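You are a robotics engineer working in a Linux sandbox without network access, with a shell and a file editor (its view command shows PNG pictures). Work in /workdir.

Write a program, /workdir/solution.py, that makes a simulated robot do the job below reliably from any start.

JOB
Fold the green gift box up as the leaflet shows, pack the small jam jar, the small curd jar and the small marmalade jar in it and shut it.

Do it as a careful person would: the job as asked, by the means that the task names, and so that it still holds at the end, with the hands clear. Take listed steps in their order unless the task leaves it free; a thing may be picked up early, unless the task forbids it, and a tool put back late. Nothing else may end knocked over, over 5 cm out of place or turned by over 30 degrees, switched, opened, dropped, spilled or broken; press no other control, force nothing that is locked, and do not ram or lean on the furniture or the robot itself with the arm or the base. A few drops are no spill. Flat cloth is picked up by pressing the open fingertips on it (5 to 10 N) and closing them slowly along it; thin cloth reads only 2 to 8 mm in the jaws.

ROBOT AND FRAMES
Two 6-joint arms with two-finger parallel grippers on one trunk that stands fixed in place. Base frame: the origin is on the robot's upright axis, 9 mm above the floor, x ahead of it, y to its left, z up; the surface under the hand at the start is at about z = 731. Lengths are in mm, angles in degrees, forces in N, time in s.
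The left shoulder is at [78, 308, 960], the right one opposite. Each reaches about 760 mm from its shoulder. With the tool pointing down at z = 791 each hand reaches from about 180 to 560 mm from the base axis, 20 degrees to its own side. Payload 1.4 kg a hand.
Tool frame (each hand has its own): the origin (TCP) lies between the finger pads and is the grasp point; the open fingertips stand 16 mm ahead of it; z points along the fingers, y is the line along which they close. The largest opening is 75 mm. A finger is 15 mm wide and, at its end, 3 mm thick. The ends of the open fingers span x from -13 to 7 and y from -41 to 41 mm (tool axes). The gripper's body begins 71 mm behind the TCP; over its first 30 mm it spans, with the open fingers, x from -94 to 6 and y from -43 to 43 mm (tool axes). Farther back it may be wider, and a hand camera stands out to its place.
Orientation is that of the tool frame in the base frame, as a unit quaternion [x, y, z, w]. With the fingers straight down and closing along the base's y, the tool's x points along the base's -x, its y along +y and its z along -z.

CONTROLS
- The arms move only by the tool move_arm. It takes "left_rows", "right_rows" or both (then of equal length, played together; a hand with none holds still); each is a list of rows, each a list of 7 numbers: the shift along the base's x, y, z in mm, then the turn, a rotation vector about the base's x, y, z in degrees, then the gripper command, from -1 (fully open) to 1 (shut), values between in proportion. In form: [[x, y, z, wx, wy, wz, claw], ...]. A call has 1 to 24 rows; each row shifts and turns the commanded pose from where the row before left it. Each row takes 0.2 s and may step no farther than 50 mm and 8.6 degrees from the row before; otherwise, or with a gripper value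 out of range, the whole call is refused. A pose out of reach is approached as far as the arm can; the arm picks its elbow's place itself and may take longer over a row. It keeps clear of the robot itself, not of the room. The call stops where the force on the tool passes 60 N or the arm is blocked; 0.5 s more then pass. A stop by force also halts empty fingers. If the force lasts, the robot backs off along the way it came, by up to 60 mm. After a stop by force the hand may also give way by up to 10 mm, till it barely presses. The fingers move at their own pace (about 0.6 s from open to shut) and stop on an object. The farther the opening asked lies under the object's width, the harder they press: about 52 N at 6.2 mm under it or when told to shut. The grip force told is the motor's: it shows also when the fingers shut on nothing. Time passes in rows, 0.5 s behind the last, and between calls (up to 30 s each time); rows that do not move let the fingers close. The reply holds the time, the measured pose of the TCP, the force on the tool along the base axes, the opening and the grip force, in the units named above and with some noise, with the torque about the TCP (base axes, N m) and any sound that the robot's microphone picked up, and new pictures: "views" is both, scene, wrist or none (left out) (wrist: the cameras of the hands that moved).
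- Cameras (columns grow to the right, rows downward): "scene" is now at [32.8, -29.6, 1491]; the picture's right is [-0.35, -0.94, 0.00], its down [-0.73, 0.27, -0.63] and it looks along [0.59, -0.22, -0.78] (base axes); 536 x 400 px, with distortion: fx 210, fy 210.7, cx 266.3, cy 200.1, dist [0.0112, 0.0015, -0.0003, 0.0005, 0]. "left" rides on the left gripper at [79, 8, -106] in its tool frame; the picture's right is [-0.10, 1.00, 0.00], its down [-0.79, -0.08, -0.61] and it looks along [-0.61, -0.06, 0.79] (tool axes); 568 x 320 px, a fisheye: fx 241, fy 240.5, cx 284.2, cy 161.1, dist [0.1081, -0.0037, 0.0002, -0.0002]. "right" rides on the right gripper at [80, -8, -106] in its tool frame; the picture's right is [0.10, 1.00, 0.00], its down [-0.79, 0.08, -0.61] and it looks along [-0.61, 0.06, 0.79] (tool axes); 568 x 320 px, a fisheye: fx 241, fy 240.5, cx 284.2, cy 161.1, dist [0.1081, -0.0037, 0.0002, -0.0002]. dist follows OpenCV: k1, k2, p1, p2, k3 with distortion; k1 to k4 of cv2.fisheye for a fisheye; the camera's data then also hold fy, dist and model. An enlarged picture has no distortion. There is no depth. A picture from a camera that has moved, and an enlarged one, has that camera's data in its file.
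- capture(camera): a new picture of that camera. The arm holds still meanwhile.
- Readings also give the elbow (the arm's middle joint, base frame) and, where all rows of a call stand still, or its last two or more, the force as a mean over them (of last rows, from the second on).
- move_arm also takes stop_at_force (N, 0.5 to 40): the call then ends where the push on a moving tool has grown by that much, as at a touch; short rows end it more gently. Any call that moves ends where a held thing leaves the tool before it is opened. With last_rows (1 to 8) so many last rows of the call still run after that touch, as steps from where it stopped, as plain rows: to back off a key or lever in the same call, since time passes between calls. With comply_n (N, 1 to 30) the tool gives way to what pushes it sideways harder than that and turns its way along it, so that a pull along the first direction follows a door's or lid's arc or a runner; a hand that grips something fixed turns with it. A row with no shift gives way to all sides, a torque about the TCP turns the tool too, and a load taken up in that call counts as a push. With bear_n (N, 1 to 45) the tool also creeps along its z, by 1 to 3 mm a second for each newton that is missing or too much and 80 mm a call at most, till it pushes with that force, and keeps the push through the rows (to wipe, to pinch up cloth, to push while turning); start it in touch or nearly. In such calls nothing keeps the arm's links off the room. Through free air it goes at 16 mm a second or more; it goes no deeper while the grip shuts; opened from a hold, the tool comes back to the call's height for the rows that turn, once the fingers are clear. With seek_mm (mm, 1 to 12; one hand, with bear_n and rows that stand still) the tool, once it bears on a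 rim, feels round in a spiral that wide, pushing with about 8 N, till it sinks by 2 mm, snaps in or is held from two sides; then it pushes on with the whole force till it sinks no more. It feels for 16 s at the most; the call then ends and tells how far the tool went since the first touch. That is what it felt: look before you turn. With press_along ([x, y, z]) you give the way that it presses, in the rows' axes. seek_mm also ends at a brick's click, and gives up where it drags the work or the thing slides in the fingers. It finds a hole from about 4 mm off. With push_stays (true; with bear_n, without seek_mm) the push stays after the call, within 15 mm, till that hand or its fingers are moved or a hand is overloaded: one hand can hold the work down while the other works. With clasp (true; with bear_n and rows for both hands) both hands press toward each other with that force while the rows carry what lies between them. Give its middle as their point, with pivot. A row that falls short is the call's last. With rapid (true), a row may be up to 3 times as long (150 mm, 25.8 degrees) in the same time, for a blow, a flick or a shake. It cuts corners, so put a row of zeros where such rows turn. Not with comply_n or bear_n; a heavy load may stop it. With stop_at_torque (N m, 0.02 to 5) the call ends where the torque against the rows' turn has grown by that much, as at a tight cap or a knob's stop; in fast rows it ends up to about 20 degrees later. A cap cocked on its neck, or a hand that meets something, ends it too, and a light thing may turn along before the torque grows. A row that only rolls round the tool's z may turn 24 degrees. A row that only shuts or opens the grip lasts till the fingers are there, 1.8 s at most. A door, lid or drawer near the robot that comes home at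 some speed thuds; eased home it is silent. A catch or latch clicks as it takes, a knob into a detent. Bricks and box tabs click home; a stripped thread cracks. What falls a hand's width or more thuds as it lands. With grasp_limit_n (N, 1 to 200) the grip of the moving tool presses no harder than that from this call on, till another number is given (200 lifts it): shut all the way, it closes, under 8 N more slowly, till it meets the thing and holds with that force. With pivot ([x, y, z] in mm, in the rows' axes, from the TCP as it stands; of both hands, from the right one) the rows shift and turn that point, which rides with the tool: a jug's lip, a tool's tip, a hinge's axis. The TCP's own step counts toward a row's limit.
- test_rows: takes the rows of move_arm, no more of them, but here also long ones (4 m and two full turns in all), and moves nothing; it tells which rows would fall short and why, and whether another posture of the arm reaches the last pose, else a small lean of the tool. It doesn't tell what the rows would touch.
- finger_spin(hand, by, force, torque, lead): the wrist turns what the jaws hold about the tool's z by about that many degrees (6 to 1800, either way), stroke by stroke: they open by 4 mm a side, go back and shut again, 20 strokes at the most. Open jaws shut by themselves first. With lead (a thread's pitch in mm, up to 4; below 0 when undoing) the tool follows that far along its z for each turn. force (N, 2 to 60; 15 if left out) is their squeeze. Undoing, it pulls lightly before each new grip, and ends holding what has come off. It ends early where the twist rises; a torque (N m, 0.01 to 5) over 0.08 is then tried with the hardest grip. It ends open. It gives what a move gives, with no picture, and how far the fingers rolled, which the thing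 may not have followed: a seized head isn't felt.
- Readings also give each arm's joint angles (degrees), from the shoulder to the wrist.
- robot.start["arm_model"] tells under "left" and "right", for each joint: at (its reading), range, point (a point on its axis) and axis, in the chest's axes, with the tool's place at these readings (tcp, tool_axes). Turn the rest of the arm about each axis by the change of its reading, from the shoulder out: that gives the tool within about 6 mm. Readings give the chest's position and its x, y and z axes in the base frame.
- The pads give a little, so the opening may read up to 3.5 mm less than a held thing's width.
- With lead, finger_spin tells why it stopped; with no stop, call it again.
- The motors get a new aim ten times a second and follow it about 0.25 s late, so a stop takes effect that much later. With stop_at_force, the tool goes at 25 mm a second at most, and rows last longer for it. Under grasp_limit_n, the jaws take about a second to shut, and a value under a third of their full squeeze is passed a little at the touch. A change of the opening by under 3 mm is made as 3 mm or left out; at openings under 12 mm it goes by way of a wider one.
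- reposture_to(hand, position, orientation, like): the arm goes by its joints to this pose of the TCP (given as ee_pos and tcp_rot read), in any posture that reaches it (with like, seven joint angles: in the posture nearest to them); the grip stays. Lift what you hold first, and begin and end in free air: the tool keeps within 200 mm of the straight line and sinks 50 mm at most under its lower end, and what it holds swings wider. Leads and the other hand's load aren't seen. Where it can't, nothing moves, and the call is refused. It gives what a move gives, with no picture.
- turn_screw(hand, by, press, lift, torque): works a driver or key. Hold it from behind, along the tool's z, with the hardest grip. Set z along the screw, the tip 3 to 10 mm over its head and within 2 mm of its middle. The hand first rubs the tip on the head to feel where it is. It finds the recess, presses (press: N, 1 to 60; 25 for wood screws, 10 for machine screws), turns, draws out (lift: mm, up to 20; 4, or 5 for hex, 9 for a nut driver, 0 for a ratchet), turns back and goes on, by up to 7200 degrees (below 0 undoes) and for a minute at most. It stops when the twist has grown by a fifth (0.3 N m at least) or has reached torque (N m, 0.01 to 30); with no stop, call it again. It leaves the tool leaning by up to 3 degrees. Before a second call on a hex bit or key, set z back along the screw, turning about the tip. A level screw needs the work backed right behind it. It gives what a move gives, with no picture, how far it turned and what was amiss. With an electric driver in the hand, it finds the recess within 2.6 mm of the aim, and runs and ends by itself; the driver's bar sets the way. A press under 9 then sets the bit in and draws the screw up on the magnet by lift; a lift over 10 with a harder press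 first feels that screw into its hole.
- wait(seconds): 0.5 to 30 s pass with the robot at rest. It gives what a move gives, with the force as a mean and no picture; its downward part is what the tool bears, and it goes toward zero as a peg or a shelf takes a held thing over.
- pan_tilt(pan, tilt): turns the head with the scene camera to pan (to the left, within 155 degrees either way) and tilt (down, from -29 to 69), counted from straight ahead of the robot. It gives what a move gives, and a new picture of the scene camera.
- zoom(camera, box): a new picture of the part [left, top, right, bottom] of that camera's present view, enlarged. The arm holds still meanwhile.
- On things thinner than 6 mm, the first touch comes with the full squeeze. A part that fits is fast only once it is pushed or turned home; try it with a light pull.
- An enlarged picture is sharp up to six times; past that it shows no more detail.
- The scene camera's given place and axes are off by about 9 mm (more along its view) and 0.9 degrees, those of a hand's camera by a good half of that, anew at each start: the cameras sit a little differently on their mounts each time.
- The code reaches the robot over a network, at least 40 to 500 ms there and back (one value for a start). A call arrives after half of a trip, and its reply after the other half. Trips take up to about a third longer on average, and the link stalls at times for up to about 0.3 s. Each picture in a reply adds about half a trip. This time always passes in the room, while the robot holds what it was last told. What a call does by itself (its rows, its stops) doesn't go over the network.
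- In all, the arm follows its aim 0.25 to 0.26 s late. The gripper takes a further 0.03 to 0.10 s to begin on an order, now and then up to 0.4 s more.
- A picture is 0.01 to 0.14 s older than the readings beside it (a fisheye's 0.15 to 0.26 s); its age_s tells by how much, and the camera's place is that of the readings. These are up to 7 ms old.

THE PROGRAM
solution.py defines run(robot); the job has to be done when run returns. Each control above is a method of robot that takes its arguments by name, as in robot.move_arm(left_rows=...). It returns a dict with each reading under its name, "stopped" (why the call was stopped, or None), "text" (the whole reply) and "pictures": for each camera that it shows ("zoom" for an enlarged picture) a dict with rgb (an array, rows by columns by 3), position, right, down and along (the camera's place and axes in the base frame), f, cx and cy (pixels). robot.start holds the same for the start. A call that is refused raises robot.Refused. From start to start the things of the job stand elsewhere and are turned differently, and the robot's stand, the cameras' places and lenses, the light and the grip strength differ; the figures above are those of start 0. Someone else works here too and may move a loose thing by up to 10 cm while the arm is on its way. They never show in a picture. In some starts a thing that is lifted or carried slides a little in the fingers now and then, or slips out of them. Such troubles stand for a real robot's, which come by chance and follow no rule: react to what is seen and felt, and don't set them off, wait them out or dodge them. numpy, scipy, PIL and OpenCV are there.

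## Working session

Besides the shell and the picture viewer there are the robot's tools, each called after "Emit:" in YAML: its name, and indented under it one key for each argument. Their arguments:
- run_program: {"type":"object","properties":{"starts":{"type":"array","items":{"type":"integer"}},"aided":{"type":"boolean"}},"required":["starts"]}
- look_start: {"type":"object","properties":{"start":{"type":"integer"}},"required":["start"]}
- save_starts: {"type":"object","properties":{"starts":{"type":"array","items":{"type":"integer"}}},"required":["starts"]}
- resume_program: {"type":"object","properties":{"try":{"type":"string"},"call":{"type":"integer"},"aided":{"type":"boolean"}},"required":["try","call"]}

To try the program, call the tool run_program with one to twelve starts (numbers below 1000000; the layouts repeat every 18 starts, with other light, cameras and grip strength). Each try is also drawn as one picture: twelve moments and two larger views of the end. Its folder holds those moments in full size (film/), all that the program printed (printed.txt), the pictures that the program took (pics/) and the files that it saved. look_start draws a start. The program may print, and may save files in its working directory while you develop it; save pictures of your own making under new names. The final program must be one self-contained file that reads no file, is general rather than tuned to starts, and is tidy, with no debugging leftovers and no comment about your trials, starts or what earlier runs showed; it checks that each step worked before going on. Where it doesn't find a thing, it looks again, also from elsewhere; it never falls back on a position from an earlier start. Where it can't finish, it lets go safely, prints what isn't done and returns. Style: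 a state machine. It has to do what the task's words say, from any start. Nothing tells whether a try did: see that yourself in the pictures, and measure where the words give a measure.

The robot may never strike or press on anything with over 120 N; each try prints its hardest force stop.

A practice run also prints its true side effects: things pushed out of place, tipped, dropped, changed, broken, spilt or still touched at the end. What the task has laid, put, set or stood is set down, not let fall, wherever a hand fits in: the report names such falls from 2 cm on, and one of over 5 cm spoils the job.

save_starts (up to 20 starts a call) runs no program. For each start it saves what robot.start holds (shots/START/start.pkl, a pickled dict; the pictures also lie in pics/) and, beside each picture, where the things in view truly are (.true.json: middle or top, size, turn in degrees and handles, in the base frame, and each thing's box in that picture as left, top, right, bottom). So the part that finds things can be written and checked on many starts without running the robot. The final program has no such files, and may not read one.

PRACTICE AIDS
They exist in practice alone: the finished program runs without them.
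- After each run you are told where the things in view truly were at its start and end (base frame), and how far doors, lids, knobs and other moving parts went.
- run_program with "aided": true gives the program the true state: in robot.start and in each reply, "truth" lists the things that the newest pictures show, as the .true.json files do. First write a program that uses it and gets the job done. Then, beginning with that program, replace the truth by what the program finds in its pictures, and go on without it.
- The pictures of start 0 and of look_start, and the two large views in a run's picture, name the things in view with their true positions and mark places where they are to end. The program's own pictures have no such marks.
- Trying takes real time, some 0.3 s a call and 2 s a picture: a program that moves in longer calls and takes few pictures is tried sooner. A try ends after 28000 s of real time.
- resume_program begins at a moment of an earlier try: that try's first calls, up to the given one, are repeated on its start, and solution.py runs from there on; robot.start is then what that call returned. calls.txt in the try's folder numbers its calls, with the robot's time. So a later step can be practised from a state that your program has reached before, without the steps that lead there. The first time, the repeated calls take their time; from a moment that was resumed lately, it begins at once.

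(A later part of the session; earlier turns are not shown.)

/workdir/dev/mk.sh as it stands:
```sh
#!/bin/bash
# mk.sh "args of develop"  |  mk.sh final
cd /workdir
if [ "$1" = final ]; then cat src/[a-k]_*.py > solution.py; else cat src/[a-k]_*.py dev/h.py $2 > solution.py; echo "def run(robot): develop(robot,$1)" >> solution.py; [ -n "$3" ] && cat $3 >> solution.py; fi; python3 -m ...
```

```bash
cd /workdir; cat src/e_rig.py src/f_hands.py
```

```text
# ---------------------------------------------------------------- where things truly are

class Estimate:
    """Kalman filter over the box's place, each arm's errors and the head camera's error."""

    BOX = slice(0, 4)  # x, y, table height, heading
    PART = {"left": slice(4, 22), "right": slice(22, 40), "scene": slice(40, 46)}
    # joint offsets, sag of three joints, fingertip shift, shoulder shift, shoulder turn
    ARM_SPREAD = [1, 1, 1, 3, 3, 3] + [0.7] * 3 + [1.2] * 3 + [7] * 3 + [0.6] * 3
    SLACK = vec(0.8, 0.8, 0.5, 0.15, 0.15, 0.15)  # the part of a camera's error that isn't modelled

    def __init__(self):
        self.values = np.r_[0, 0, TABLE_GUESS, np.zeros(43)]
        self.covariance = np.diag(vec(0, 0, 12, 0, *self.ARM_SPREAD * 2, 6, 6, 8, 0.6, 0.6, 0.6) ** 2)

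    def box(self, values=None):
        x, y, z, angle = (self.values if values is None else values)[self.BOX]
        return frame((x, y, z), turn(angle * Z))

    def box_may_have_moved(self, shift, angle):
        self.covariance[self.BOX, self.BOX] += np.diag(vec(shift, shift, 0, angle) ** 2)

    def true_pose(self, part, read, values=None):
        """The true pose of a hand, or of the head camera, that is read as given."""
        e = (self.values if values is None else values)[self.PART[part]]
        if part == "scene":
            return nudged(read, e)
        q = joints_for(part, read)
        if q is None:
            return read
        links = link_frames(part, q)
        hand = (links[5][:3, 3] + links[6][:3, 3]) / 2
        across = links[0][:3, 0]
        levers = [(hand - links[joint][:3, 3]) @ across / 400 for joint in (1, 2, 3)]
        q = q + e[:6] + vec(0, *(e[6:9] * levers), 0, 0)
        return frame(e[12:15]) @ about(SHOULDER[part], e[15:18]) @ link_frames(part, q)[-1] @ frame(e[9:12])

    def reading_for(self, hand, pose):
        """The reading at which the hand truly has the pose."""
        read = pose
        for _ in range(3):
            read = nudged(read, difference(pose, self.true_pose(hand, read)))
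        return read

    def updated(self, view_of, fit):
        """The estimate after a picture, that picture's camera in the box frame, and its fit.

        view_of(values) gives that camera, fit(camera, its covariance) fits it to the picture.
        """
        camera = view_of(self.values)
        jacobian = np.column_stack([difference(view_of(self.values + 0.01 * step), camera) / 0.01
                                    for step in np.eye(len(self.values))])
        prior = jacobian @ self.covariance @ jacobian.T + np.diag(self.SLACK ** 2)
        found = fit(camera, prior)
        gain = self.covariance @ jacobian.T @ np.linalg.inv(prior)
        covariance = self.covariance - gain @ (prior - found.covariance[:6, :6]) @ gain.T
        after = Estimate()
        after.values, after.covariance = self.values + gain @ found.change[:6], (covariance + covariance.T) / 2
        return after, nudged(camera, found.change), found


# ---------------------------------------------------------------- the robot

MOST_ROWS = 24
PICTURE_AGE = 0.4  # seconds after which a hand's camera shows where the hand has come to rest
LOAD_LEFT = 0.15  # the share of its push that an arm keeps when its aim is reset to its reading


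class Goal(NamedTuple):
    """A pose of the fingertips in the box frame, an opening, and what to exert there (N, N m)."""
    pose: np.ndarray
    opening: float = None
    push: np.ndarray = np.zeros(3)
    twist: np.ndarray = np.zeros(3)


def as_goal(goal):
    return goal if isinstance(goal, Goal) else Goal(goal)


class Rig:
    """The robot, moved and watched in the frame of the box."""

    def __init__(self, robot):
        self.robot = robot
        self.reply = robot.start
        self.estimate = Estimate()
        self.folds = dict.fromkeys(PANELS, 0.0)
        self.aim = {hand: self.reading(hand) for hand in HANDS}
        self.opening = {hand: self.width(hand) for hand in HANDS}
        self.goal = dict.fromkeys(HANDS)
        self.wanted = {hand: joints_for(hand, self.aim[hand]) for hand in HANDS}
        self.lead = {hand: np.zeros(6) for hand in HANDS}
        self.trim = {hand: np.zeros(6) for hand in HANDS}
        pictures = robot.start["pictures"]
        self.gains = {camera: white_balance(Picture(data)) for camera, data in pictures.items()}
        pictures = {camera: Picture(data, self.gains[camera]) for camera, data in pictures.items()}
        self.card = card_greenness(pictures.values())
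        self.overview = pictures["scene"]
        self.nominal_mount = {hand: inverse(self.reading(hand)) @ pictures[hand].pose for hand in HANDS}
        self.mount = {hand: calibrate_mount(pictures[hand], self.nominal_mount[hand], self.width(hand))[0]
                      for hand in HANDS}

    def call(self, control, **arguments):
        try:
            reply = getattr(self.robot, control)(**arguments)
        except self.robot.Refused as refusal:
            raise Trouble(f"{control} was refused: {refusal}") from refusal
        if "left_ee_pos" in reply:
            self.reply = reply
        return reply

    # -- what the arms feel

    def reading(self, hand):
        axes = Rotation.from_quat(self.reply[f"{hand}_tcp_rot"]).as_matrix()
        return frame(self.reply[f"{hand}_ee_pos"], axes) @ TIP

    def width(self, hand):
        return self.reply[f"{hand}_grip_width"]

    @property
    def box(self):
        return self.estimate.box()

    def pose_at(self, hand, read):
        """The hand's true pose in the box frame at a reading."""
        return inverse(self.box) @ nudged(self.estimate.true_pose(hand, read), self.trim[hand])

    def pose(self, hand):
        return self.pose_at(hand, self.reading(hand))

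    def lag(self, hand):
        """From the fingertips to their goal."""
        return self.goal[hand].pose[:3, 3] - self.pose(hand)[:3, 3]

    # -- moving

    def joints(self, hand, pose):
        """The joint readings at which the hand truly has the pose, leant a little where the arm needs it."""
        pose = nudged(self.box @ pose, -self.trim[hand])
        across = unit(np.cross(pose[:3, 3] - SHOULDER[hand], Z))
        for lean in sorted(range(-12, 13, 2), key=abs):
            q = joints_for(hand, self.estimate.reading_for(hand, about(pose[:3, 3], lean * across) @ pose))
            if q is not None and np.all((LOWEST < q) & (q < HIGHEST)) and q[2] > FOREARM_BEND + 18:
                return q
        raise Trouble(f"the {hand} hand can't reach its place")

    def aim_for(self, hand, goal):
        """What to command so that the soft joints, led by their friction, meet the goal."""
        q = self.joints(hand, goal.pose)
        step, self.wanted[hand] = q - self.wanted[hand], q
        self.lead[hand] += np.minimum(abs(step), 1) * (np.sign(step) * FRICTION - self.lead[hand])
        levers, axes = tip_levers(hand, q) @ self.box[:3, :3]
        return link_frames(hand, q + self.lead[hand] + (levers @ goal.push + axes @ goal.twist) / STIFFNESS)[-1]

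    def move(self, paths, speed=150.0, rest=0, **options):
        """Moves hands together, each through its list of goals or poses; with None it waits a turn.

        rest is a number of still rows at the end; options go to move_arm.
        """
        tracks = {hand: [(self.aim[hand], self.opening[hand])] for hand in paths}
        for goals in itertools.zip_longest(*paths.values()):
            legs, count = {}, 1
            for hand, goal in zip(paths, goals):
                aim, opening = before = tracks[hand][-1]
                if goal is not None:
                    goal = self.goal[hand] = as_goal(goal)
                    aim, opening = self.aim_for(hand, goal), opening if goal.opening is None else goal.opening
                legs[hand] = (*before, aim, opening)
                change = difference(aim, before[0])
                count = max(count, math.ceil(np.linalg.norm(change[:3]) / (0.2 * speed)),
                            math.ceil(np.linalg.norm(change[3:]) / min(7.0, speed / 10)))
            for hand, (a, was, b, now) in legs.items():
                tracks[hand] += [(between(a, b, t), was + (now - was) * t) for t in np.arange(1, count + 1) / count]
        steps = [dict(zip(paths, step)) for step in zip(*[track[1:] + track[-1:] * rest for track in tracks.values()])]
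        while steps:
            steps = self.play(steps, options)

    def play(self, steps, options):
        """Sends the first of the steps, each an aim and an opening for some hands, and returns those still to be made.

        A stop resets the aims of both arms, so that a hand which was pressing has to take up its push again.
        """
        rows = {f"{hand}_rows": [] for hand in steps[0]}
        for step in steps[:MOST_ROWS]:
            for hand, (aim, self.opening[hand]) in step.items():
                before = self.aim[hand] @ inverse(TIP)
                change = difference(aim @ inverse(TIP), before)
                change /= max(1, np.linalg.norm(change[:3]) / 49, np.linalg.norm(change[3:]) / 8.5)
                claw = np.clip(1 - 2 * self.opening[hand] / FULL_OPENING, -1, 1)
                rows[f"{hand}_rows"].append(np.round([*change, claw], 4).tolist())
                self.aim[hand] = nudged(before, change) @ TIP
        reply = self.call("move_arm", **rows, **options)
        if not reply["stopped"] and "out of reach" not in reply["text"]:
            return steps[MOST_ROWS:]
        lost_touch = re.search(r"row (\d+).*left the tool", reply["stopped"] or "")
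        count = max(1, int(lost_touch[1]) - 1) if lost_touch else 1
        idle = {hand: (self.aim[hand], self.opening[hand]) for hand in HANDS if hand not in steps[0]}
        for hand, (aim, _) in (idle | steps[count - 1]).items():
            self.aim[hand] = between(self.reading(hand), aim, LOAD_LEFT if lost_touch else 0)
        require(lost_touch, f"a move was stopped: {reply['stopped'] or 'out of reach'}")
        if any(self.goal[hand] and self.goal[hand].push.any() for hand in idle):
            return [idle | step for step in 3 * [steps[count - 1]] + steps[count:]]
        return steps[count:]

    def go(self, hand, *goals, **options):
        self.move({hand: goals}, **options)

    def travel(self, goals, **options):
        """Takes hands through free air to their goals, turning each joint evenly and without sinking."""
        paths = {}
        for hand, goal in goals.items():
            ends = self.pose(hand), as_goal(goal).pose
            postures = np.linspace(joints_for(hand, self.reading(hand)), self.joints(hand, ends[1]), 5)[1:-1]
            poses = [self.pose_at(hand, link_frames(hand, q)[-1]) for q in postures]
            lowest = min(end[2, 3] for end in ends)
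            paths[hand] = [up(pose, max(0, lowest - pose[2, 3])) for pose in poses] + [goal]
        self.move(paths, speed=200, **options)
        for hand in goals:
            self.arrive(hand)

    def arrive(self, hand):
        """Where a hand comes to rest in free air tells how far the robot's aim has drifted from the one kept here."""
        drift = difference(self.reading(hand), link_frames(hand, self.wanted[hand])[-1])
        size = np.linalg.norm(drift[:3])
        self.aim[hand] = nudged(self.aim[hand], drift * np.interp(size, (2, 8), (0.25, 0.9)))
        require(size < 30, f"something is in the {hand} arm's way")

    def settle(self, *hands, tolerance=1.2):
        """Brings hands that are in free air closer to their goals."""
        for _ in range(4):
            off = [hand for hand in hands if np.linalg.norm(self.lag(hand)) > tolerance]
            if not off:
                return
            for hand in off:
                self.wanted[hand] = self.joints(hand, self.goal[hand].pose)
                self.lead[hand] += np.clip(self.wanted[hand] - joints_for(hand, self.reading(hand)), -1.5, 1.5)
            self.move({hand: [self.goal[hand]] for hand in off})

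    # -- looking

    def picture(self, camera, control="capture", **arguments):
        if control != "pan_tilt":
            arguments["camera"] = camera
        if camera in HANDS:
            time.sleep(PICTURE_AGE)
        pictures = self.call(control, **arguments)["pictures"]
        return Picture(pictures["zoom" if control == "zoom" else camera], self.gains[camera], self.card)

    def close_up(self, points):
        """The head camera's enlarged picture of points in the base frame."""
        whole = self.overview
        pixels = whole.project(carry(inverse(self.head_camera(whole)), points))
        corners = np.clip([pixels.min(0) - 8, pixels.max(0) + 8], 0, (whole.width, whole.height))
        return self.picture("scene", "zoom", box=corners.astype(int).ravel().tolist())

    def head_camera(self, picture):
        return self.estimate.true_pose("scene", picture.pose)

    def view(self, camera):
        """A new picture, and its camera's true pose."""
        picture = self.picture(camera)
        if camera == "scene":
            return picture, self.head_camera(picture)
        return picture, self.box @ self.pose(camera) @ self.mount[camera]

    def expect_box(self, shift, angle, place=None):
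        """The box now stands at place, or where it stood, give or take shift and angle."""
        if place is not None:
            self.estimate.values[[0, 1, 3]] = *place[:2, 3], heading(place)
        self.estimate.box_may_have_moved(shift, angle)

    def look(self, camera, *free, doubt=5.0, otherwise=()):
        """Looks at the box and corrects its place, the camera's pose and the free folds.

        otherwise lists other folds that the box may have instead of the believed ones.
        """
        if camera == "scene":
            picture = self.close_up(carry(self.box, np.concatenate(box_outlines(self.folds))))
            read, mount = picture.pose, np.eye(4)
        else:
            picture = self.picture(camera)
            read, mount = picture.pose @ inverse(self.nominal_mount[camera]), self.mount[camera]
        doubts = {name: 2.0 for name, angle in self.folds.items() if angle} | dict.fromkeys(free, doubt)

        def view_of(values):
            return inverse(self.estimate.box(values)) @ self.estimate.true_pose(camera, read, values) @ mount

        def trial(folds):
            def fit(pose, prior):
                whole = np.diag(np.r_[np.zeros(6), list(doubts.values())] ** 2)
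                whole[:6, :6] = prior
                return fit_box(picture, pose, folds, list(doubts), whole)
            return (*self.estimate.updated(view_of, fit), folds)

        def merit(result):
            _, pose, found, folds = result
            fitted = folds | {name: folds[name] + change for name, change in zip(doubts, found.change[6:])}
            return found.share - stray_green(picture, pose, fitted) + 0.02 * (folds == self.folds)

        shapes = [self.folds | other for other in ({}, *otherwise)]
        trials = list(map(trial, shapes))
        if max(found.share for _, _, found, _ in trials) < 0.7:
            self.expect_box(10, 5)
            trials += map(trial, shapes)
        estimate, pose, found, folds = max(trials, key=merit)
        if found.share < 0.5:
            raise Trouble("the box doesn't look as it should")
        self.estimate, self.folds = estimate, folds
        for name, change in zip(doubts, found.change[6:]):
            self.folds[name] += change
        if camera in HANDS:
            self.trim[camera] = difference(self.box @ pose @ inverse(mount), estimate.true_pose(camera, read))
        return found

    def glance(self, hand, *free):
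        """Reads folds with a hand that is bent by its load, and so tells little about the box's place."""
        kept = copy.deepcopy((self.estimate, self.trim))
        self.expect_box(6, 2)
        with contextlib.suppress(Trouble):
            self.look(hand, *free, doubt=8)
        self.estimate, self.trim = kept


# ---------------------------------------------------------------- what the steps share
# Poses are written for the right hand and mirrored for the left.

def sided(hand, goal):
    if hand == "right":
        return goal
    if isinstance(goal, Goal):
        return Goal(sided(hand, goal.pose), goal.opening, goal.push * (-1, 1, 1), goal.twist * (1, -1, -1))
    return np.diag([-1.0, 1, 1, 1]) @ goal @ np.diag([1.0, -1, 1, 1])


def outward(hand, tip):
    """The heading from the hand's shoulder to a point of the base frame, and the distance."""
    x, y = tip[:2] - SHOULDER[hand][:2]
    return math.degrees(math.atan2(y, x)), math.hypot(x, y)


def leaning(hand, tip, lean, roll=0):
    """A pose in the base frame that leans toward the shoulder or, below 0, away from the trunk."""
    toe, _ = outward(hand, tip)
    return hand_pose(tip, toe + roll, -lean * vec(cos(toe), sin(toe)) if lean > 0 else (-lean, 0))


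def comfort(hand, pose):
    """How far the arm stays from the ends of its joints, from the trunk and from its own shoulder."""
    return min(joint_margin(hand, pose), trunk_gap(pose) - 15, outward(hand, backed(pose, 350)[:3, 3])[1] - 190)


def waypoint(rig, hand, tip):
    """A comfortable pose with the fingertips at a point of the box frame."""
    tip = carry(rig.box, tip)
    poses = [leaning(hand, tip, lean) for lean in sorted(range(-25, 66, 5), key=lambda lean: abs(lean - 8))]
    return inverse(rig.box) @ max(poses, key=lambda pose: min(comfort(hand, pose), 18))


def aside(rig, hand, x=250, y=440, toe=-45):
    """Where a hand waits, out of the head camera's view of the table."""
    side = 1 if hand == "left" else -1
    return inverse(rig.box) @ hand_pose((x, y * side, rig.box[2, 3] + 240), toe * side)


def beside(hand):
    """Where a hand waits over its end of the box."""
    return sided(hand, hand_pose((190, -15, 140), 90, (22, -18)))


def press(rig, hand, pose, force):
    """Holds the box down with shut fingers."""
    rig.go(hand, Goal(backed(up(pose, 14), 70), 0), up(pose, 14))
    rig.look(hand)
    rig.go(hand, Goal(pose, push=-2 * Z), speed=30)
    require(abs(rig.lag(hand)[2]) < 8, f"the {hand} hand didn't land on the box")
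    rig.go(hand, Goal(pose, push=-force * Z), speed=100)
    rig.expect_box(4, 1)


def lift_off(rig, hand, height):
    pose = rig.pose(hand)
    rig.go(hand, pose, up(pose, 20), speed=60)
    rig.go(hand, up(pose, height))
    rig.arrive(hand)
    rig.expect_box(3, 1)


def let_go(rig, hand):
    pose = rig.pose(hand)
    rig.go(hand, pose, Goal(pose, 30), rest=1)
    rig.go(hand, backed(pose, 45), up(backed(pose, 45), 50))


def require_card(rig, hand):
    require(0.3 < rig.width(hand) < 9, f"the {hand} hand has missed the card")


def require_fold(rig, name, low, high):
    require(low < rig.folds[name] < high, f"the {name} panel stands at {rig.folds[name]:.0f} degrees")


def wings_inside(rig):
    return rig.folds["lid"] > 12 and all(80 < rig.folds[f"{hand} wing"] < 110 for hand in HANDS)


def search_box(rig, camera, shapes):
    """Takes the hands aside, and finds where the box stands and which of the shapes (sets of folds) it has."""
    rig.travel({hand: aside(rig, hand) for hand in HANDS})
    view, flat = rig.view(camera), max(map(abs, rig.folds.values())) < 40
    sightings = [(*find_box(*view, folds, rig.box, *((500, 180) if flat else (200, 87))), folds) for folds in shapes]
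    score, place, folds = max(sightings, key=lambda sighting: sighting[0])
    require(score > 0, "the box isn't in view")
    rig.folds = dict(folds)
    rig.expect_box(10, 4, place)
    unsure = [name for name in PANELS if np.ptp([shape[name] for shape in shapes]) > 10]
    rig.look(camera, *unsure, doubt=8, otherwise=[shape for shape in shapes if shape != folds])
```

```bash
cd /workdir; cat src/j_lid.py; cat dev/h.py
```

```text
# ---------------------------------------------------------------- leaflet step 6: wings and flap

def lid_frames(lid, **folds):
    return panel_frames({"back": 89, "lid": lid, **{name.replace("_", " "): angle for name, angle in folds.items()}})


def fold_wings(job):
    """Both wings are pinched; each is folded in turn while the other steadies the lid."""
    rig = job.rig

    def grip(hand, angle, skew=0, back=0):
        T = lid_frames(rig.folds["lid"], right_wing=angle)["right wing"] @ about(vec(WING_X + 38, 0, 1.5), -skew * Y)
        return sided(hand, backed(T @ pointing((WING_X + 24, LID_Y + 58, 1.5), vec(cos(25), sin(25), 0), X), back))

    def reach(hand, back=0):
        angle = rig.folds[f"{hand} wing"]
        return grip(hand, angle, max(0, 35 - angle), back)

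    rig.travel({hand: beside(hand) for hand in HANDS})
    rig.move({hand: [Goal(reach(hand, 65), 56)] for hand in HANDS})
    for hand in HANDS:
        rig.look(hand, "lid", doubt=4)
    rig.move({hand: [reach(hand), None, Goal(grip(hand, 35), 0)] for hand in HANDS}, speed=100, rest=3)
    turns = {"left": (60, 85, 112, 112, 85, 58, 55, 55, 58), "right": (35, 35, 35, 35, 60, 85, 112, 112, 85)}
    for hand in HANDS:
        require_card(rig, hand)
    rig.move({hand: [Goal(grip(hand, angle), push=-2 * Z) for angle in turns[hand]] for hand in HANDS}, speed=100)
    rig.move({hand: [grip(hand, 57), Goal(grip(hand, 55), 36), None, grip(hand, 55, back=75)] for hand in HANDS},
             speed=100)
    rig.folds.update({f"{hand} wing": 55 for hand in HANDS})
    rig.expect_box(6, 2)
    for hand in HANDS:
        rig.look(hand, "lid", f"{hand} wing")
        require_fold(rig, f"{hand} wing", 35, 95)


def fold_flap(job):
    """The flap is folded far over, and the lid pulled upright by it."""
    rig, hand, other = job.rig, "right", "left"

    def grip(lid, angle, skew=0, back=0):
        T = lid_frames(lid, flap=angle)["flap"] @ about(vec(0, END_Y - 12, 1.5), skew * X)
        return backed(T @ pointing((40, END_Y - 24, 1.5), vec(sin(42), cos(42), 0), X), back)

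    rig.travel({side: beside(side) for side in HANDS})
    press(rig, other, sided(other, hand_pose((87, -14, 66), 25, (18, -12))), 18)
    lid, flap = rig.folds["lid"], rig.folds["flap"]
    skew = 30 - lid - flap
    rig.go(hand, Goal(grip(lid, flap, skew + 25, 110), 50), grip(lid, flap, skew, 60))
    rig.look(hand, "lid", "flap", doubt=4)
    lid, flap = rig.folds["lid"], rig.folds["flap"]
    rig.go(hand, grip(lid, flap, skew), None, Goal(grip(lid - 10, flap + skew + 10), 0), speed=100, rest=3)
    require_card(rig, hand)
    rig.go(hand, grip(-52, 100), grip(-60, 128), speed=100, rest=1)
    rig.go(hand, *[grip(*step) for step in ((-52, 100), (-35, 68), (-10, 64), (16, 58), (2, 62))],
           Goal(grip(2, 62), 36), None, grip(2, 62, 0, 40), up(grip(2, 62, -15, 40), 35), speed=100)
    rig.folds.update(lid=-8, flap=65)
    lift_off(rig, other, 60)
    rig.move({side: [beside(side)] for side in HANDS})
    rig.look(hand, "lid", "flap", doubt=6)
    require_fold(rig, "flap", 45, 100)


# ---------------------------------------------------------------- leaflet step 7: the lid

LID_PLACES = [dict(lid=38, flap=62), dict(lid=56, flap=52), dict(lid=72, flap=103), dict(lid=81, flap=98),
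              dict(lid=91, flap=88)]


def look_at_lid(rig, hand):
    """Seen from low beside the box, the lid stands out against what is behind it."""
    rig.travel({side: beside(side) for side in HANDS})
    rig.travel({hand: Goal(sided(hand, hand_pose((150, -25, 40), 90, (66, -20))), FULL_OPENING)})
    rig.look(hand, "lid", "flap", doubt=6, otherwise=LID_PLACES)
    rig.travel({hand: beside(hand)})


def lid_corner(hand, lid, lean, x, gap, span, inward=0.0, down=0.0, rise=33, lever=63):
    """One finger behind the lid, the other on the outside of its wing. The wrist can't follow the lid far back."""
    tip = vec(x, LID_Y + lever, -gap)
    T = lid_frames(lid)["lid"] @ about(tip, max(0, -12 - lid) * X + lean * Y)
    pose = T @ pointing(tip + span / 2 * Z, vec(cos(rise), sin(rise), 0), Y)
    return sided(hand, Goal(pose, span, -inward * X - down * Z))


def hold_end(rig, hand):
    press(rig, hand, sided(hand, hand_pose((88, -4, 66), 70, (26, -8))), 26)


WAY_OVER_WING = ((0, 125, 13, 46), (5, 68, 9, 46, 2), (8, 52, 5, 36, 2), (8, 50, 0, 25, 1.5))


def clamping(hand, lid, down):
    return lid_corner(hand, lid, *WAY_OVER_WING[-1], down)


def clamp_wing(rig, hand):
    """Folds a wing so far over that its spring clamps the lid between the fingers."""
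    rig.go(hand, beside(hand), lid_corner(hand, rig.folds["lid"], -2, 165, 11, 46))
    rig.look(hand, "lid", f"{hand} wing", doubt=4)
    rig.go(hand, *[lid_corner(hand, rig.folds["lid"], *step) for step in WAY_OVER_WING], clamping(hand, 2, 2), speed=80)
    rig.folds.update({f"{hand} wing": 148, "lid": 0})


def unclamp_wing(rig, hand, lid, lean):
    rig.go(hand, *[lid_corner(hand, lid, lean, *step[1:4]) for step in WAY_OVER_WING[-2::-1]], beside(hand), speed=80)
    rig.folds.update({f"{hand} wing": 85, "lid": lid - 5})
    rig.look(hand, "lid", f"{hand} wing", doubt=6)


def lead_wings_in(rig, hand, other):
    """Both hands clamp their wings and lead them into the box; the other hand then lets go.

    The wing that is clamped last is softened first, since it would else shove the box into the first clamp.
    """
    if rig.folds[f"{hand} wing"] < 70:
        hold_end(rig, other)
        clamp_wing(rig, hand)
        unclamp_wing(rig, hand, 0, 5)
        lift_off(rig, other, 60)
        rig.go(other, beside(other))
    hold_front(rig, hand)
    clamp_wing(rig, other)
    let_go(rig, hand)
    clamp_wing(rig, hand)
    rig.expect_box(8, 2)
    rig.look(hand, "lid")
    require(abs(rig.lag(hand)[0]) < 16, "the box has slid out of a clamp")
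    rig.move({side: [clamping(side, lid, 3) for lid in np.linspace(2, 56, 5)] for side in HANDS}, speed=80)
    rig.expect_box(10, 3)
    unclamp_wing(rig, other, 50, 20)
    require_fold(rig, f"{other} wing", 80, 110)


def lower_lid(job):
    """With the wings inside, one hand holds the box while the other creases the lid, which would else spring open."""
    rig, hand, other = job.rig, "right", "left"

    def over_lid(lid):
        return [(lid, 45, 140, 33, 70, 0, 0, 28), (lid, 50, 70, 9, 70, 0, 0, 28, 80)]

    if wings_inside(rig) and rig.folds["lid"] > 28:
        return
    rig.travel({side: beside(side) for side in HANDS})
    if wings_inside(rig):
        way_in = over_lid(rig.folds["lid"] - 5)
    else:
        lead_wings_in(rig, hand, other)
        way_in = [(48, 20, 56, 2, 38, 1, 2.5), (46, 45, 60, 3, 62, 0, 2, 30, 76)]
    hold_end(rig, other)
    creasing = [(48, 55, 48, 3, 70, 0, 2, 28, 88), (78, 55, 48, 3, 70, 0, job.choice((3.3, 4.5, 6)), 22, 76)]
    rig.go(hand, *[lid_corner(hand, *step) for step in way_in + creasing], speed=80, rest=2)
    rig.go(hand, *[lid_corner(hand, *step) for step in ((52, 55, 56, 7, 70, 0, 0, 25, 78), *over_lid(42)[::-1])],
           beside(hand), speed=80)
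    rig.folds.update({f"{hand} wing": 88, "lid": 40})
    rig.look(hand, "lid", "flap", f"{hand} wing", doubt=6)
    lift_off(rig, other, 60)
    require(wings_inside(rig), "a wing has stayed outside")
    require_fold(rig, "lid", 28, 100)


def astride_flap(lid, flap, reach, behind, closing=0.0, folding=0.0, span=None):
    """One finger behind the flap's crease, the other on the flap or, with a span, level in front of it."""
    frames = lid_frames(lid, flap=flap)
    rear = carry(frames["lid"], (28, FLAP_Y - behind, -2))
    fore = rear - span * vec(0, cos(6), sin(6)) if span else carry(frames["flap"], (28, FLAP_Y + reach, -1))
    rear[2] = max(rear[2], fore[2] - 10)
    across = unit(fore - rear)
    wrist = vec(0.5, 0, 1) - across * across[2]
    return Goal(pointing((rear + fore) / 2, wrist, X), min(FULL_OPENING, np.linalg.norm(fore - rear)),
                closing * frames["lid"][:3, 2] + folding * (frames["flap"][:3, 2] - 0.2 * X))


def raise_lid(rig, hand):
    """Lifts the lid by a finger under its flap, so that the flap's edge will pass over the front wall."""
    def under(lid, x, gap, force=0.0):
        T = lid_frames(lid, flap=rig.folds["flap"])["flap"]
        return Goal(hand_pose(carry(T, (x, FLAP_Y + 26, BOARD + gap)), 90, (58, -12)), 0, -force * T[:3, 2])

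    lid = rig.folds["lid"]
    rig.go(hand, under(lid, 125, -5), under(lid, 95, 14))
    rig.go(hand, under(lid, 62, 16), under(36, 62, 10, 1.5), None, under(46, 62, 16), under(46, 125, 5), speed=60)
    rig.folds["lid"] = 47


def flap_edge(rig):
    return carry(panel_frames(rig.folds)["flap"], (0, END_Y, BOARD / 2))


def is_tucked(rig):
    _, y, z = flap_edge(rig)
    return y > -HALF_Y - 10 and z < WALL - 8


def tuck_flap(job):
    """While the other hand holds the box, the flap is squeezed toward the lid and led down inside the front wall."""
    rig, hand, other = job.rig, "right", "left"
    if is_tucked(rig):
        return
    rig.travel({side: beside(side) for side in HANDS})
    hold_end(rig, other)
    hold = rig.goal[other]

    def work(*steps):
        for goal in itertools.starmap(astride_flap, steps):
            rig.move({hand: [goal], other: [hold._replace(push=hold.push - 0.7 * goal.push[1] * Y)]}, speed=60, rest=2)

    if rig.folds["lid"] > 52:
        raise_lid(rig, hand)
    above = up(astride_flap(rig.folds["lid"], rig.folds["flap"], 45, 34).pose, 25)
    rig.go(hand, Goal(shifted(above, 100, 0, 0), 70), above)
    rig.look(hand, "lid", "flap")
    lid, flap = rig.folds["lid"], rig.folds["flap"]
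    low = max(lid, 40)
    work((lid, flap, 45, 34), (low, 82, 45, 40, 0, 1), (low + 1, 102, 45, 45, 0.5, 2.5), (low + 2, 122, 45, 45, 2.5, 4.5))
    rig.folds.update(lid=low + 11, flap=110)
    rig.glance(hand, "lid", "flap")
    require(flap_edge(rig)[1] > -HALF_Y, "the flap wouldn't pass inside the front wall")
    work((60, 120, 45, 45, 4, 4.5), (76, 100, 0, 40, 4, 0, 58), (90, 90, 0, 40, 5, 0, 68), (91, 90, 0, 40, 10, 0, 68))
    rig.go(hand, Goal(rig.pose(hand), FULL_OPENING))
    for side in (hand, other):
        lift_off(rig, side, 80)
    rig.folds.update(LID_PLACES[-1])
    look_at_lid(rig, hand)
    require(is_tucked(rig), "the flap has stayed outside")


def press_lid(job):
    rig, hand = job.rig, "right"
    home = hand_pose((0, -38, WALL + 2), 90, (10, -10))
    rig.travel({hand: Goal(up(home, 75), 0)})
    rig.go(hand, Goal(home, push=-2 * Z), speed=30)
    rig.go(hand, Goal(home, push=-job.choice((14, 20, 26)) * Z), speed=40, rest=5)
    lift_off(rig, hand, 75)
    look_at_lid(rig, hand)
    require_fold(rig, "lid", 86, 100)


import pickle, copy, os, sys, builtins, traceback, time
np.set_printoptions(precision=1,suppress=True,linewidth=200)
LOG=open('log.txt','w')
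def log(*a): builtins.print(*a,file=LOG,flush=True)
def print(*a):
    log('!!',*a);builtins.print(*a)
    if sys.exc_info()[0] not in (None,Trouble): log('!! EXC',traceback.format_exc()[-900:])
def tname(n): return n.replace('green gift box','').strip().replace('wall top','top').replace(' wall','').replace('lid wing','wing').replace('tuck ','')
SHORT=lambda n:''.join(w[0] for w in n.split()) if ' ' in n else n
TRACE={}
class Dev(Rig):
    def __init__(s,robot):
        s.n=0;s.T={};s.fresh={};Rig.__init__(s,robot);s.take(robot.start)
    def take(s,r):
        if r.get('truth'): s.fresh={tname(t['name']):t for t in r['truth']};s.T.update(s.fresh)
    def call(s,control,**a):
        s.n+=1;r=Rig.call(s,control,**a);s.take(r)
        odd=[l for l in r['text'].split('\n') if not l.startswith(('time_s','left_','right_','chest','head','left joints','right joints')) and control=='move_arm' and 'so far' not in l]
        odd+=[l for l in r['text'].split('\n') if any(w in l for w in ('click','sound','heard','thud')) and l not in odd]
        if odd or r.get('stopped'): log('  !',s.n,' | '.join(odd)[:160] or r.get('stopped'))
        return r
    def tr(s,cam='left'):
        s.call('capture',camera=cam);log('      >',s.n,s.state())
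    def force(s,h):
        q=joints_for(h,s.reading(h));return np.linalg.lstsq(tip_levers(h,q)[0]@s.box[:3,:3]/STIFFNESS[:,None],joints_for(h,s.aim[h])-q,rcond=None)[0]
    def who(s):
        f=sys._getframe(2)
        while f.f_code.co_name in('go','move','travel','settle','work'): f=f.f_back
        return f.f_code.co_name
    def move(s,paths,**a):
        try: Rig.move(s,paths,**a)
        finally: log(f'   {s.n} m {s.who()}',*[f"{h[0].upper()}{s.pose(h)[:3,3].round().astype(int)} lag{s.lag(h).round().astype(int)} F{s.force(h).round().astype(int)} w{s.width(h):.1f}" for h in paths if s.goal[h]])
        if s.who() in TRACE: s.tr(TRACE[s.who()])
    def state(s):
        b=s.T.get('')
        return '' if not b else f"box {b['centre'][0]:.0f} {b['centre'][1]:.0f} {b['yaw']:.0f}"+(f" t{b['tilt']} " if b.get('tilt') else ' ')+' '.join(f"{SHORT(k)}={t['now']:.0f}" for k,t in s.fresh.items() if abs(t.get('now',0))>1.5)
    def look(s,camera,*free,**a):
        k=len(LOOKS);who=s.who()
        try: f=Rig.look(s,camera,*free,**a)
        except Trouble: log(f'  {s.n} LOST {who} #{k}',[L['out'][2:4] for L in LOOKS[k:]],s.state());raise
        b=s.T.get('');e=f"err{s.box[:2,3]-b['centre'][:2]} {wrap(heading(s.box)-b['yaw']):.1f}" if b else f'{s.box[:2,3].round()} {heading(s.box):.0f}'
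        log(f'  {s.n} look {who} {camera[0]} #{k} {f.fitting}/{f.sought} {e}',*[f"{SHORT(k)}={s.folds[k]:.0f}"+(f"/{s.fresh[k]['now']:.0f}" if k in s.fresh else '') for k in s.folds if k in free or k in s.fresh and abs(s.fresh[k].get('now',0)-s.folds[k])>7])
        return f
LOOKS=[];_fit_box=fit_box
def fit_box(picture,camera,folds,free,prior):
    out=_fit_box(picture,camera,folds,free,prior)
    if not hasattr(picture,'small'): picture.small={**picture.__dict__,'rgb':np.clip(picture.rgb,0,255).astype(np.uint8)}
    LOOKS.append(dict(pic=picture.small,camera=camera,folds=dict(folds),free=list(free),prior=prior,out=tuple(out)));return out
def pack(job):
    d={k:v for k,v in job.rig.__dict__.items() if k not in('robot','reply')}
    d['estimate']=dict(d['estimate'].__dict__);d['overview']={**d['overview'].__dict__,'rgb':None};d['goal']={h:g and tuple(g) for h,g in d['goal'].items()}
    return copy.deepcopy((d,job.table and job.table.__dict__,job.plan and tuple(job.plan),job.filled))
def obj(C,d): o=C.__new__(C);o.__dict__.update(d);return o
def unpack(robot,S):
    d,t,p,f=S;r=obj(Dev,d);r.estimate=obj(Estimate,d['estimate']);r.overview=obj(Picture,d['overview']);r.goal={h:g and Goal(*g) for h,g in d['goal'].items()}
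    r.robot=robot;r.reply=robot.start;job=Job(r);job.table=obj(Table,t);job.plan=Plan(*p);job.filled=set(f);return job
def develop(robot,resume=None,until=None,most=99,at=None):
    if resume:
        name,S=pickle.load(open(f'/workdir/runs/{resume[0]}/states.pkl','rb'))[resume[1]];job,state=unpack(robot,S),State[at or name];job.done|=set(list(State)[:list(State).index(state)])
    else: job,state=Job(Dev(robot)),State.SURVEY
    states={};r=job.rig;t0=time.process_time();job.states=states
    try:
        while state and sum(job.failures.values())<most:
            states[r.n]=state.name,pack(job);log('STATE',r.n,state.name,r.state(),*[f"{k[6:9]}{[round(x) for x in t['centre']]}{t['tilt'] or ''}" for k,t in r.T.items() if 'jar' in k and state.name in('CLEAR','PLACE','PACK','WINGS')])
            if state.name=='CLEAR': log('  plan',*[f'{p[:2,3]} {heading(p):.0f}' for p in job.plan],'table',round(np.linalg.norm(job.table.frame[:3,3])),round(heading(job.table.frame)),np.round(job.table.ends),np.round(job.table.leaflet or 0))
            if state.name==until: break
            state=job.step(state)
    except Exception: print(traceback.format_exc()[-600:])
    finally:
        pickle.dump(states,open('states.pkl','wb'));pickle.dump(LOOKS,open('looks.pkl','wb'));log('END',r.n,state,r.state(),f'cpu {time.process_time()-t0:.0f}')
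    return job
```

```bash
cd /workdir; dev/mk.sh "" && tail -2 solution.py
```

```text
    return job
def run(robot): develop(robot,)
```

Emit:
run_program:
  starts: [59,76,91,94,95,96,97,98,99,100,101,102]
  aided: true

```text
start 59: the program ran to its end; ended at 910 s after 493 calls; force stops 0; side effects: none; picture: runs/143_start59/film.png
truly, at the start (base frame, mm): green gift box middle [425.0, 128.0, 737.0], turned 39.0 degrees; small jam jar middle [357.0, 434.0, 755.0], turned 6.0 degrees; green gift box inside top [422.0, 131.0, 738.0], turned 39.0 degrees; small curd jar middle [539.0, 411.0, 755.0], turned 66.0 degrees; small marmalade jar middle [448.0, -106.0, 755.0], turned -112.0 degrees; green gift box left inner wall middle [274.0, 7.0, 737.0], turned to -0.0 degrees (shut 90.0, open 0.0); green gift box left wall top middle [300.0, 28.0, 737.0], turned to -0.0 degrees (shut 90.0, open 0.0); green gift box left outer wall middle [327.0, 50.0, 737.0], turned to -0.0 degrees (shut 90.0, open 0.0); green gift box left front ear middle [388.0, -6.0, 737.0], turned to -0.0 degrees (shut 90.0, open 0.0); green gift box lid middle [321.0, 256.0, 737.0], turned to -0.0 degrees (shut 90.0, open 0.0); green gift box right lid wing middle [403.0, 322.0, 737.0], turned to 0.0 degrees (shut 90.0, open 0.0); green gift box tuck flap middle [273.0, 317.0, 737.0], turned to -0.0 degrees (shut 90.0, open 0.0); green gift box left back ear middle [286.0, 121.0, 737.0], turned to 0.0 degrees (shut 90.0, open 0.0); green gift box back wall middle [372.0, 193.0, 737.0], turned to -0.0 degrees (shut 90.0, open 0.0); green gift box right back ear middle [461.0, 262.0, 737.0], turned to 0.0 degrees (shut 90.0, open 0.0); green gift box left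 lid wing middle [240.0, 190.0, 737.0], turned to 0.0 degrees (shut 90.0, open 0.0)
truly, at the end (base frame, mm): green gift box middle [521.0, 40.0, 775.0], turned -11.0 degrees; small jam jar middle [357.0, 434.0, 755.0], turned 6.0 degrees; green gift box inside top [522.0, 43.0, 773.0], turned -11.0 degrees; small curd jar middle [539.0, 411.0, 755.0], turned 66.0 degrees; small marmalade jar middle [624.0, -274.0, 755.0], turned -137.0 degrees; green gift box left inner wall middle [396.0, 129.0, 831.0], turned to 0.7 degrees (shut 90.0, open 0.0); green gift box left lid wing middle [445.0, 197.0, 750.0], turned to -1.3 degrees (shut 90.0, open 0.0); green gift box left wall top middle [397.0, 103.0, 809.0], turned to 29.5 degrees (shut 90.0, open 0.0)
truly, parts that move: green gift box left inner wall turns from 90 (shut) to 0 (open) degrees: -0 at the start, -4.6 to 8.6 on the way, 0.7 at the end; green gift box left wall top turns from 90 (shut) to 0 (open) degrees: -0 at the start, -2.9 to 62.8 on the way, 29.5 at the end; green gift box left outer wall turns from 90 (shut) to 0 (open) degrees: -0 at the start, -0 to 90.7 on the way, 49.9 at the end; green gift box left front ear turns from 90 (shut) to 0 (open) degrees: -0 at the start, -75.2 to 171.9 on the way, 85.8 at the end; green gift box lid turns from 90 (shut) to 0 (open) degrees: -0 at the start, -60.7 to 6 on the way, -36.6 at the end; green gift box right lid wing turns from 90 (shut) to 0 (open) degrees: 0 at the start, 0 to 0.1 on the way, 0 at the end; green gift box tuck flap turns from 90 (shut) to 0 (open) degrees: -0 at the start, -0 to 34 on the way, 9.7 at the end; green gift box left back ear turns from 90 (shut) to 0 (open) degrees: 0 at the start, -44.1 to 152.5 on the way, 78.5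 at the end
Trying to roll the left side wall in: the box doesn't look as it should.
Trying to find the box again: the box doesn't look as it should.
Trying to turn the box to the front: the right hand can't reach its place.
Trying to find the box again: the box doesn't look as it should.
Trying to find the box again: the box doesn't look as it should.
Trying to find the box again: the box doesn't look as it should.
Trying to find the box again: the box doesn't look as it should.

start 76: the program ran to its end; ended at 1342 s after 619 calls; force stops 0; side effects: none; picture: runs/143_start76/film.png
truly, at the start (base frame, mm): green gift box middle [460.0, -85.0, 741.0], turned -89.0 degrees; small jam jar middle [441.0, 240.0, 760.0], turned -112.0 degrees; green gift box inside top [464.0, -85.0, 743.0], turned -89.0 degrees; small curd jar middle [686.0, 20.0, 760.0], turned 138.0 degrees; small marmalade jar middle [667.0, -355.0, 760.0], turned 85.0 degrees; green gift box left front ear middle [376.0, 25.0, 741.0], turned to 0.0 degrees (shut 90.0, open 0.0); green gift box right front ear middle [382.0, -200.0, 741.0], turned to 0.0 degrees (shut 90.0, open 0.0); green gift box left wall top middle [456.0, 74.0, 741.0], turned to 0.0 degrees (shut 90.0, open 0.0); green gift box left inner wall middle [456.0, 108.0, 741.0], turned to 0.0 degrees (shut 90.0, open 0.0); green gift box left outer wall middle [457.0, 40.0, 741.0], turned to 0.0 degrees (shut 90.0, open 0.0); green gift box front wall middle [378.0, -88.0, 741.0], turned to 0.0 degrees (shut 90.0, open 0.0); green gift box right outer wall middle [464.0, -210.0, 741.0], turned to 0.0 degrees (shut 90.0, open 0.0); green gift box right wall top middle [464.0, -245.0, 741.0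], turned to 0.0 degrees (shut 90.0, open 0.0); green gift box right inner wall middle [465.0, -279.0, 741.0], turned to 0.0 degrees (shut 90.0, open 0.0); green gift box left back ear middle [539.0, 29.0, 741.0], turned to 0.0 degrees (shut 90.0, open 0.0); green gift box right back ear middle [545.0, -196.0, 741.0], turned to 0.0 degrees (shut 90.0, open 0.0)
truly, at the end (base frame, mm): green gift box middle [362.0, 4.0, 741.0], turned -110.0 degrees; small jam jar middle [378.0, 51.0, 763.0], turned 148.0 degrees; green gift box inside top [366.0, 3.0, 743.0], turned -110.0 degrees; small curd jar middle [350.0, 8.0, 763.0], turned 54.0 degrees; small marmalade jar middle [346.0, -47.0, 763.0], turned 153.0 degrees; green gift box right lid wing middle [341.0, -77.0, 838.0], turned to 86.1 degrees (shut 90.0, open 0.0); green gift box right wall top middle [332.0, -81.0, 804.0], turned to 94.1 degrees (shut 90.0, open 0.0); green gift box right outer wall middle [331.0, -84.0, 773.0], turned to 89.6 degrees (shut 90.0, open 0.0); green gift box right inner wall middle [333.0, -77.0, 773.0], turned to 85.3 degrees (shut 90.0, open 0.0); green gift box right front ear middle [305.0, -71.0, 771.0], turned to 89.5 degrees (shut 90.0, open 0.0); green gift box tuck flap middle [342.0, 11.0, 891.0], turned to 68.4 degrees (shut 90.0, open 0.0); green gift box lid middle [389.0, -6.0, 849.0], turned to 26.2 degrees (shut 90.0, open 0.0); green gift box left lid wing middle [398.0, 80.0, 838.0], turned to 86.8 degrees (shut 90.0, open 0.0); green gift box front wall middle [314.0, 21.0, 773.0], turned to 90.5 degrees (shut 90.0, open 0.0); green gift box back wall middle [410.0, -13.0, 773.0], turned to 90.6 degrees (shut 90.0, open 0.0); green gift box left wall top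 middle [393.0, 89.0, 804.0], turned to 93.8 degrees (shut 90.0, open 0.0)
truly, parts that move: green gift box left front ear turns from 90 (shut) to 0 (open) degrees: 0 at the start, -78 to 171.9 on the way, 89.5 at the end; green gift box right front ear turns from 90 (shut) to 0 (open) degrees: 0 at the start, -78 to 171.8 on the way, 89.5 at the end; green gift box left wall top turns from 90 (shut) to 0 (open) degrees: 0 at the start, 0 to 98.8 on the way, 93.8 at the end; green gift box left inner wall turns from 90 (shut) to 0 (open) degrees: 0 at the start, 0 to 111 on the way, 85.5 at the end; green gift box left outer wall turns from 90 (shut) to 0 (open) degrees: 0 at the start, 0 to 90.4 on the way, 89.6 at the end; green gift box front wall turns from 90 (shut) to 0 (open) degrees: 0 at the start, 0 to 161.3 on the way, 90.5 at the end; green gift box right outer wall turns from 90 (shut) to 0 (open) degrees: 0 at the start, -0.1 to 90.4 on the way, 89.6 at the end; green gift box right wall top turns from 90 (shut) to 0 (open) degrees: 0 at the start, -0.1 to 99.1 on the way, 94.1 at the end
Trying to lower the lid with its wings inside: the lid panel stands at 27 degrees.
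Trying to find the box again: a move was stopped: out of reach.
Trying to find the box again: the box doesn't look as it should.
Trying to find the box again: the box isn't in view.
Trying to find the box again: a move was stopped: out of reach.

start 91: the program ran to its end; ended at 1267 s after 539 calls; force stops 0; side effects: none; picture: runs/143_start91/film.png
truly, at the start (base frame, mm): green gift box middle [438.0, -99.0, 743.0], turned -97.0 degrees; small jam jar middle [556.0, 197.0, 762.0], turned -104.0 degrees; green gift box inside top [442.0, -100.0, 745.0], turned -97.0 degrees; small curd jar middle [630.0, 51.0, 762.0], turned 174.0 degrees; small marmalade jar middle [368.0, -463.0, 762.0], turned -37.0 degrees; green gift box right front ear middle [344.0, -201.0, 743.0], turned to -0.0 degrees (shut 90.0, open 0.0); green gift box right outer wall middle [423.0, -223.0, 743.0], turned to -0.0 degrees (shut 90.0, open 0.0); green gift box right wall top middle [419.0, -258.0, 743.0], turned to -0.0 degrees (shut 90.0, open 0.0); green gift box right inner wall middle [415.0, -292.0, 743.0], turned to -0.0 degrees (shut 90.0, open 0.0); green gift box front wall middle [356.0, -89.0, 743.0], turned to 0.0 degrees (shut 90.0, open 0.0); green gift box right back ear middle [506.0, -221.0, 743.0], turned to 0.0 degrees (shut 90.0, open 0.0); green gift box back wall middle [521.0, -109.0, 743.0], turned to -0.0 degrees (shut 90.0, open 0.0); green gift box left front ear middle [371.0, 22.0, 743.0], turned to -0.0 degrees (shut 90.0, open 0.0); green gift box right lid wing middle [589.0, -223.0, 743.0], turned to 0.0 degrees (shut 90.0, open 0.0); green gift box left outer wall middle [453.0, 25.0, 743.0], turned to -0.0 degrees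 (shut 90.0, open 0.0); green gift box lid middle [602.0, -119.0, 743.0], turned to -0.0 degrees (shut 90.0, open 0.0)
truly, at the end (base frame, mm): green gift box middle [405.0, 18.0, 743.0], turned -96.0 degrees; small jam jar middle [397.0, 16.0, 765.0], turned 173.0 degrees; green gift box inside top [409.0, 18.0, 745.0], turned -96.0 degrees; small curd jar middle [411.0, 69.0, 765.0], turned 99.0 degrees; small marmalade jar middle [404.0, -34.0, 765.0], turned 75.0 degrees; green gift box left wall top middle [415.0, 108.0, 806.0], turned to 94.2 degrees (shut 90.0, open 0.0); green gift box left front ear middle [386.0, 111.0, 774.0], turned to 89.5 degrees (shut 90.0, open 0.0); green gift box left outer wall middle [415.0, 111.0, 775.0], turned to 89.6 degrees (shut 90.0, open 0.0); green gift box left inner wall middle [415.0, 104.0, 775.0], turned to 85.2 degrees (shut 90.0, open 0.0); green gift box left lid wing middle [416.0, 100.0, 781.0], turned to 89.0 degrees (shut 90.0, open 0.0); green gift box right wall top middle [395.0, -72.0, 806.0], turned to 93.4 degrees (shut 90.0, open 0.0); green gift box right front ear middle [366.0, -68.0, 774.0], turned to 89.4 degrees (shut 90.0, open 0.0); green gift box right outer wall middle [394.0, -75.0, 775.0], turned to 89.6 degrees (shut 90.0, open 0.0)
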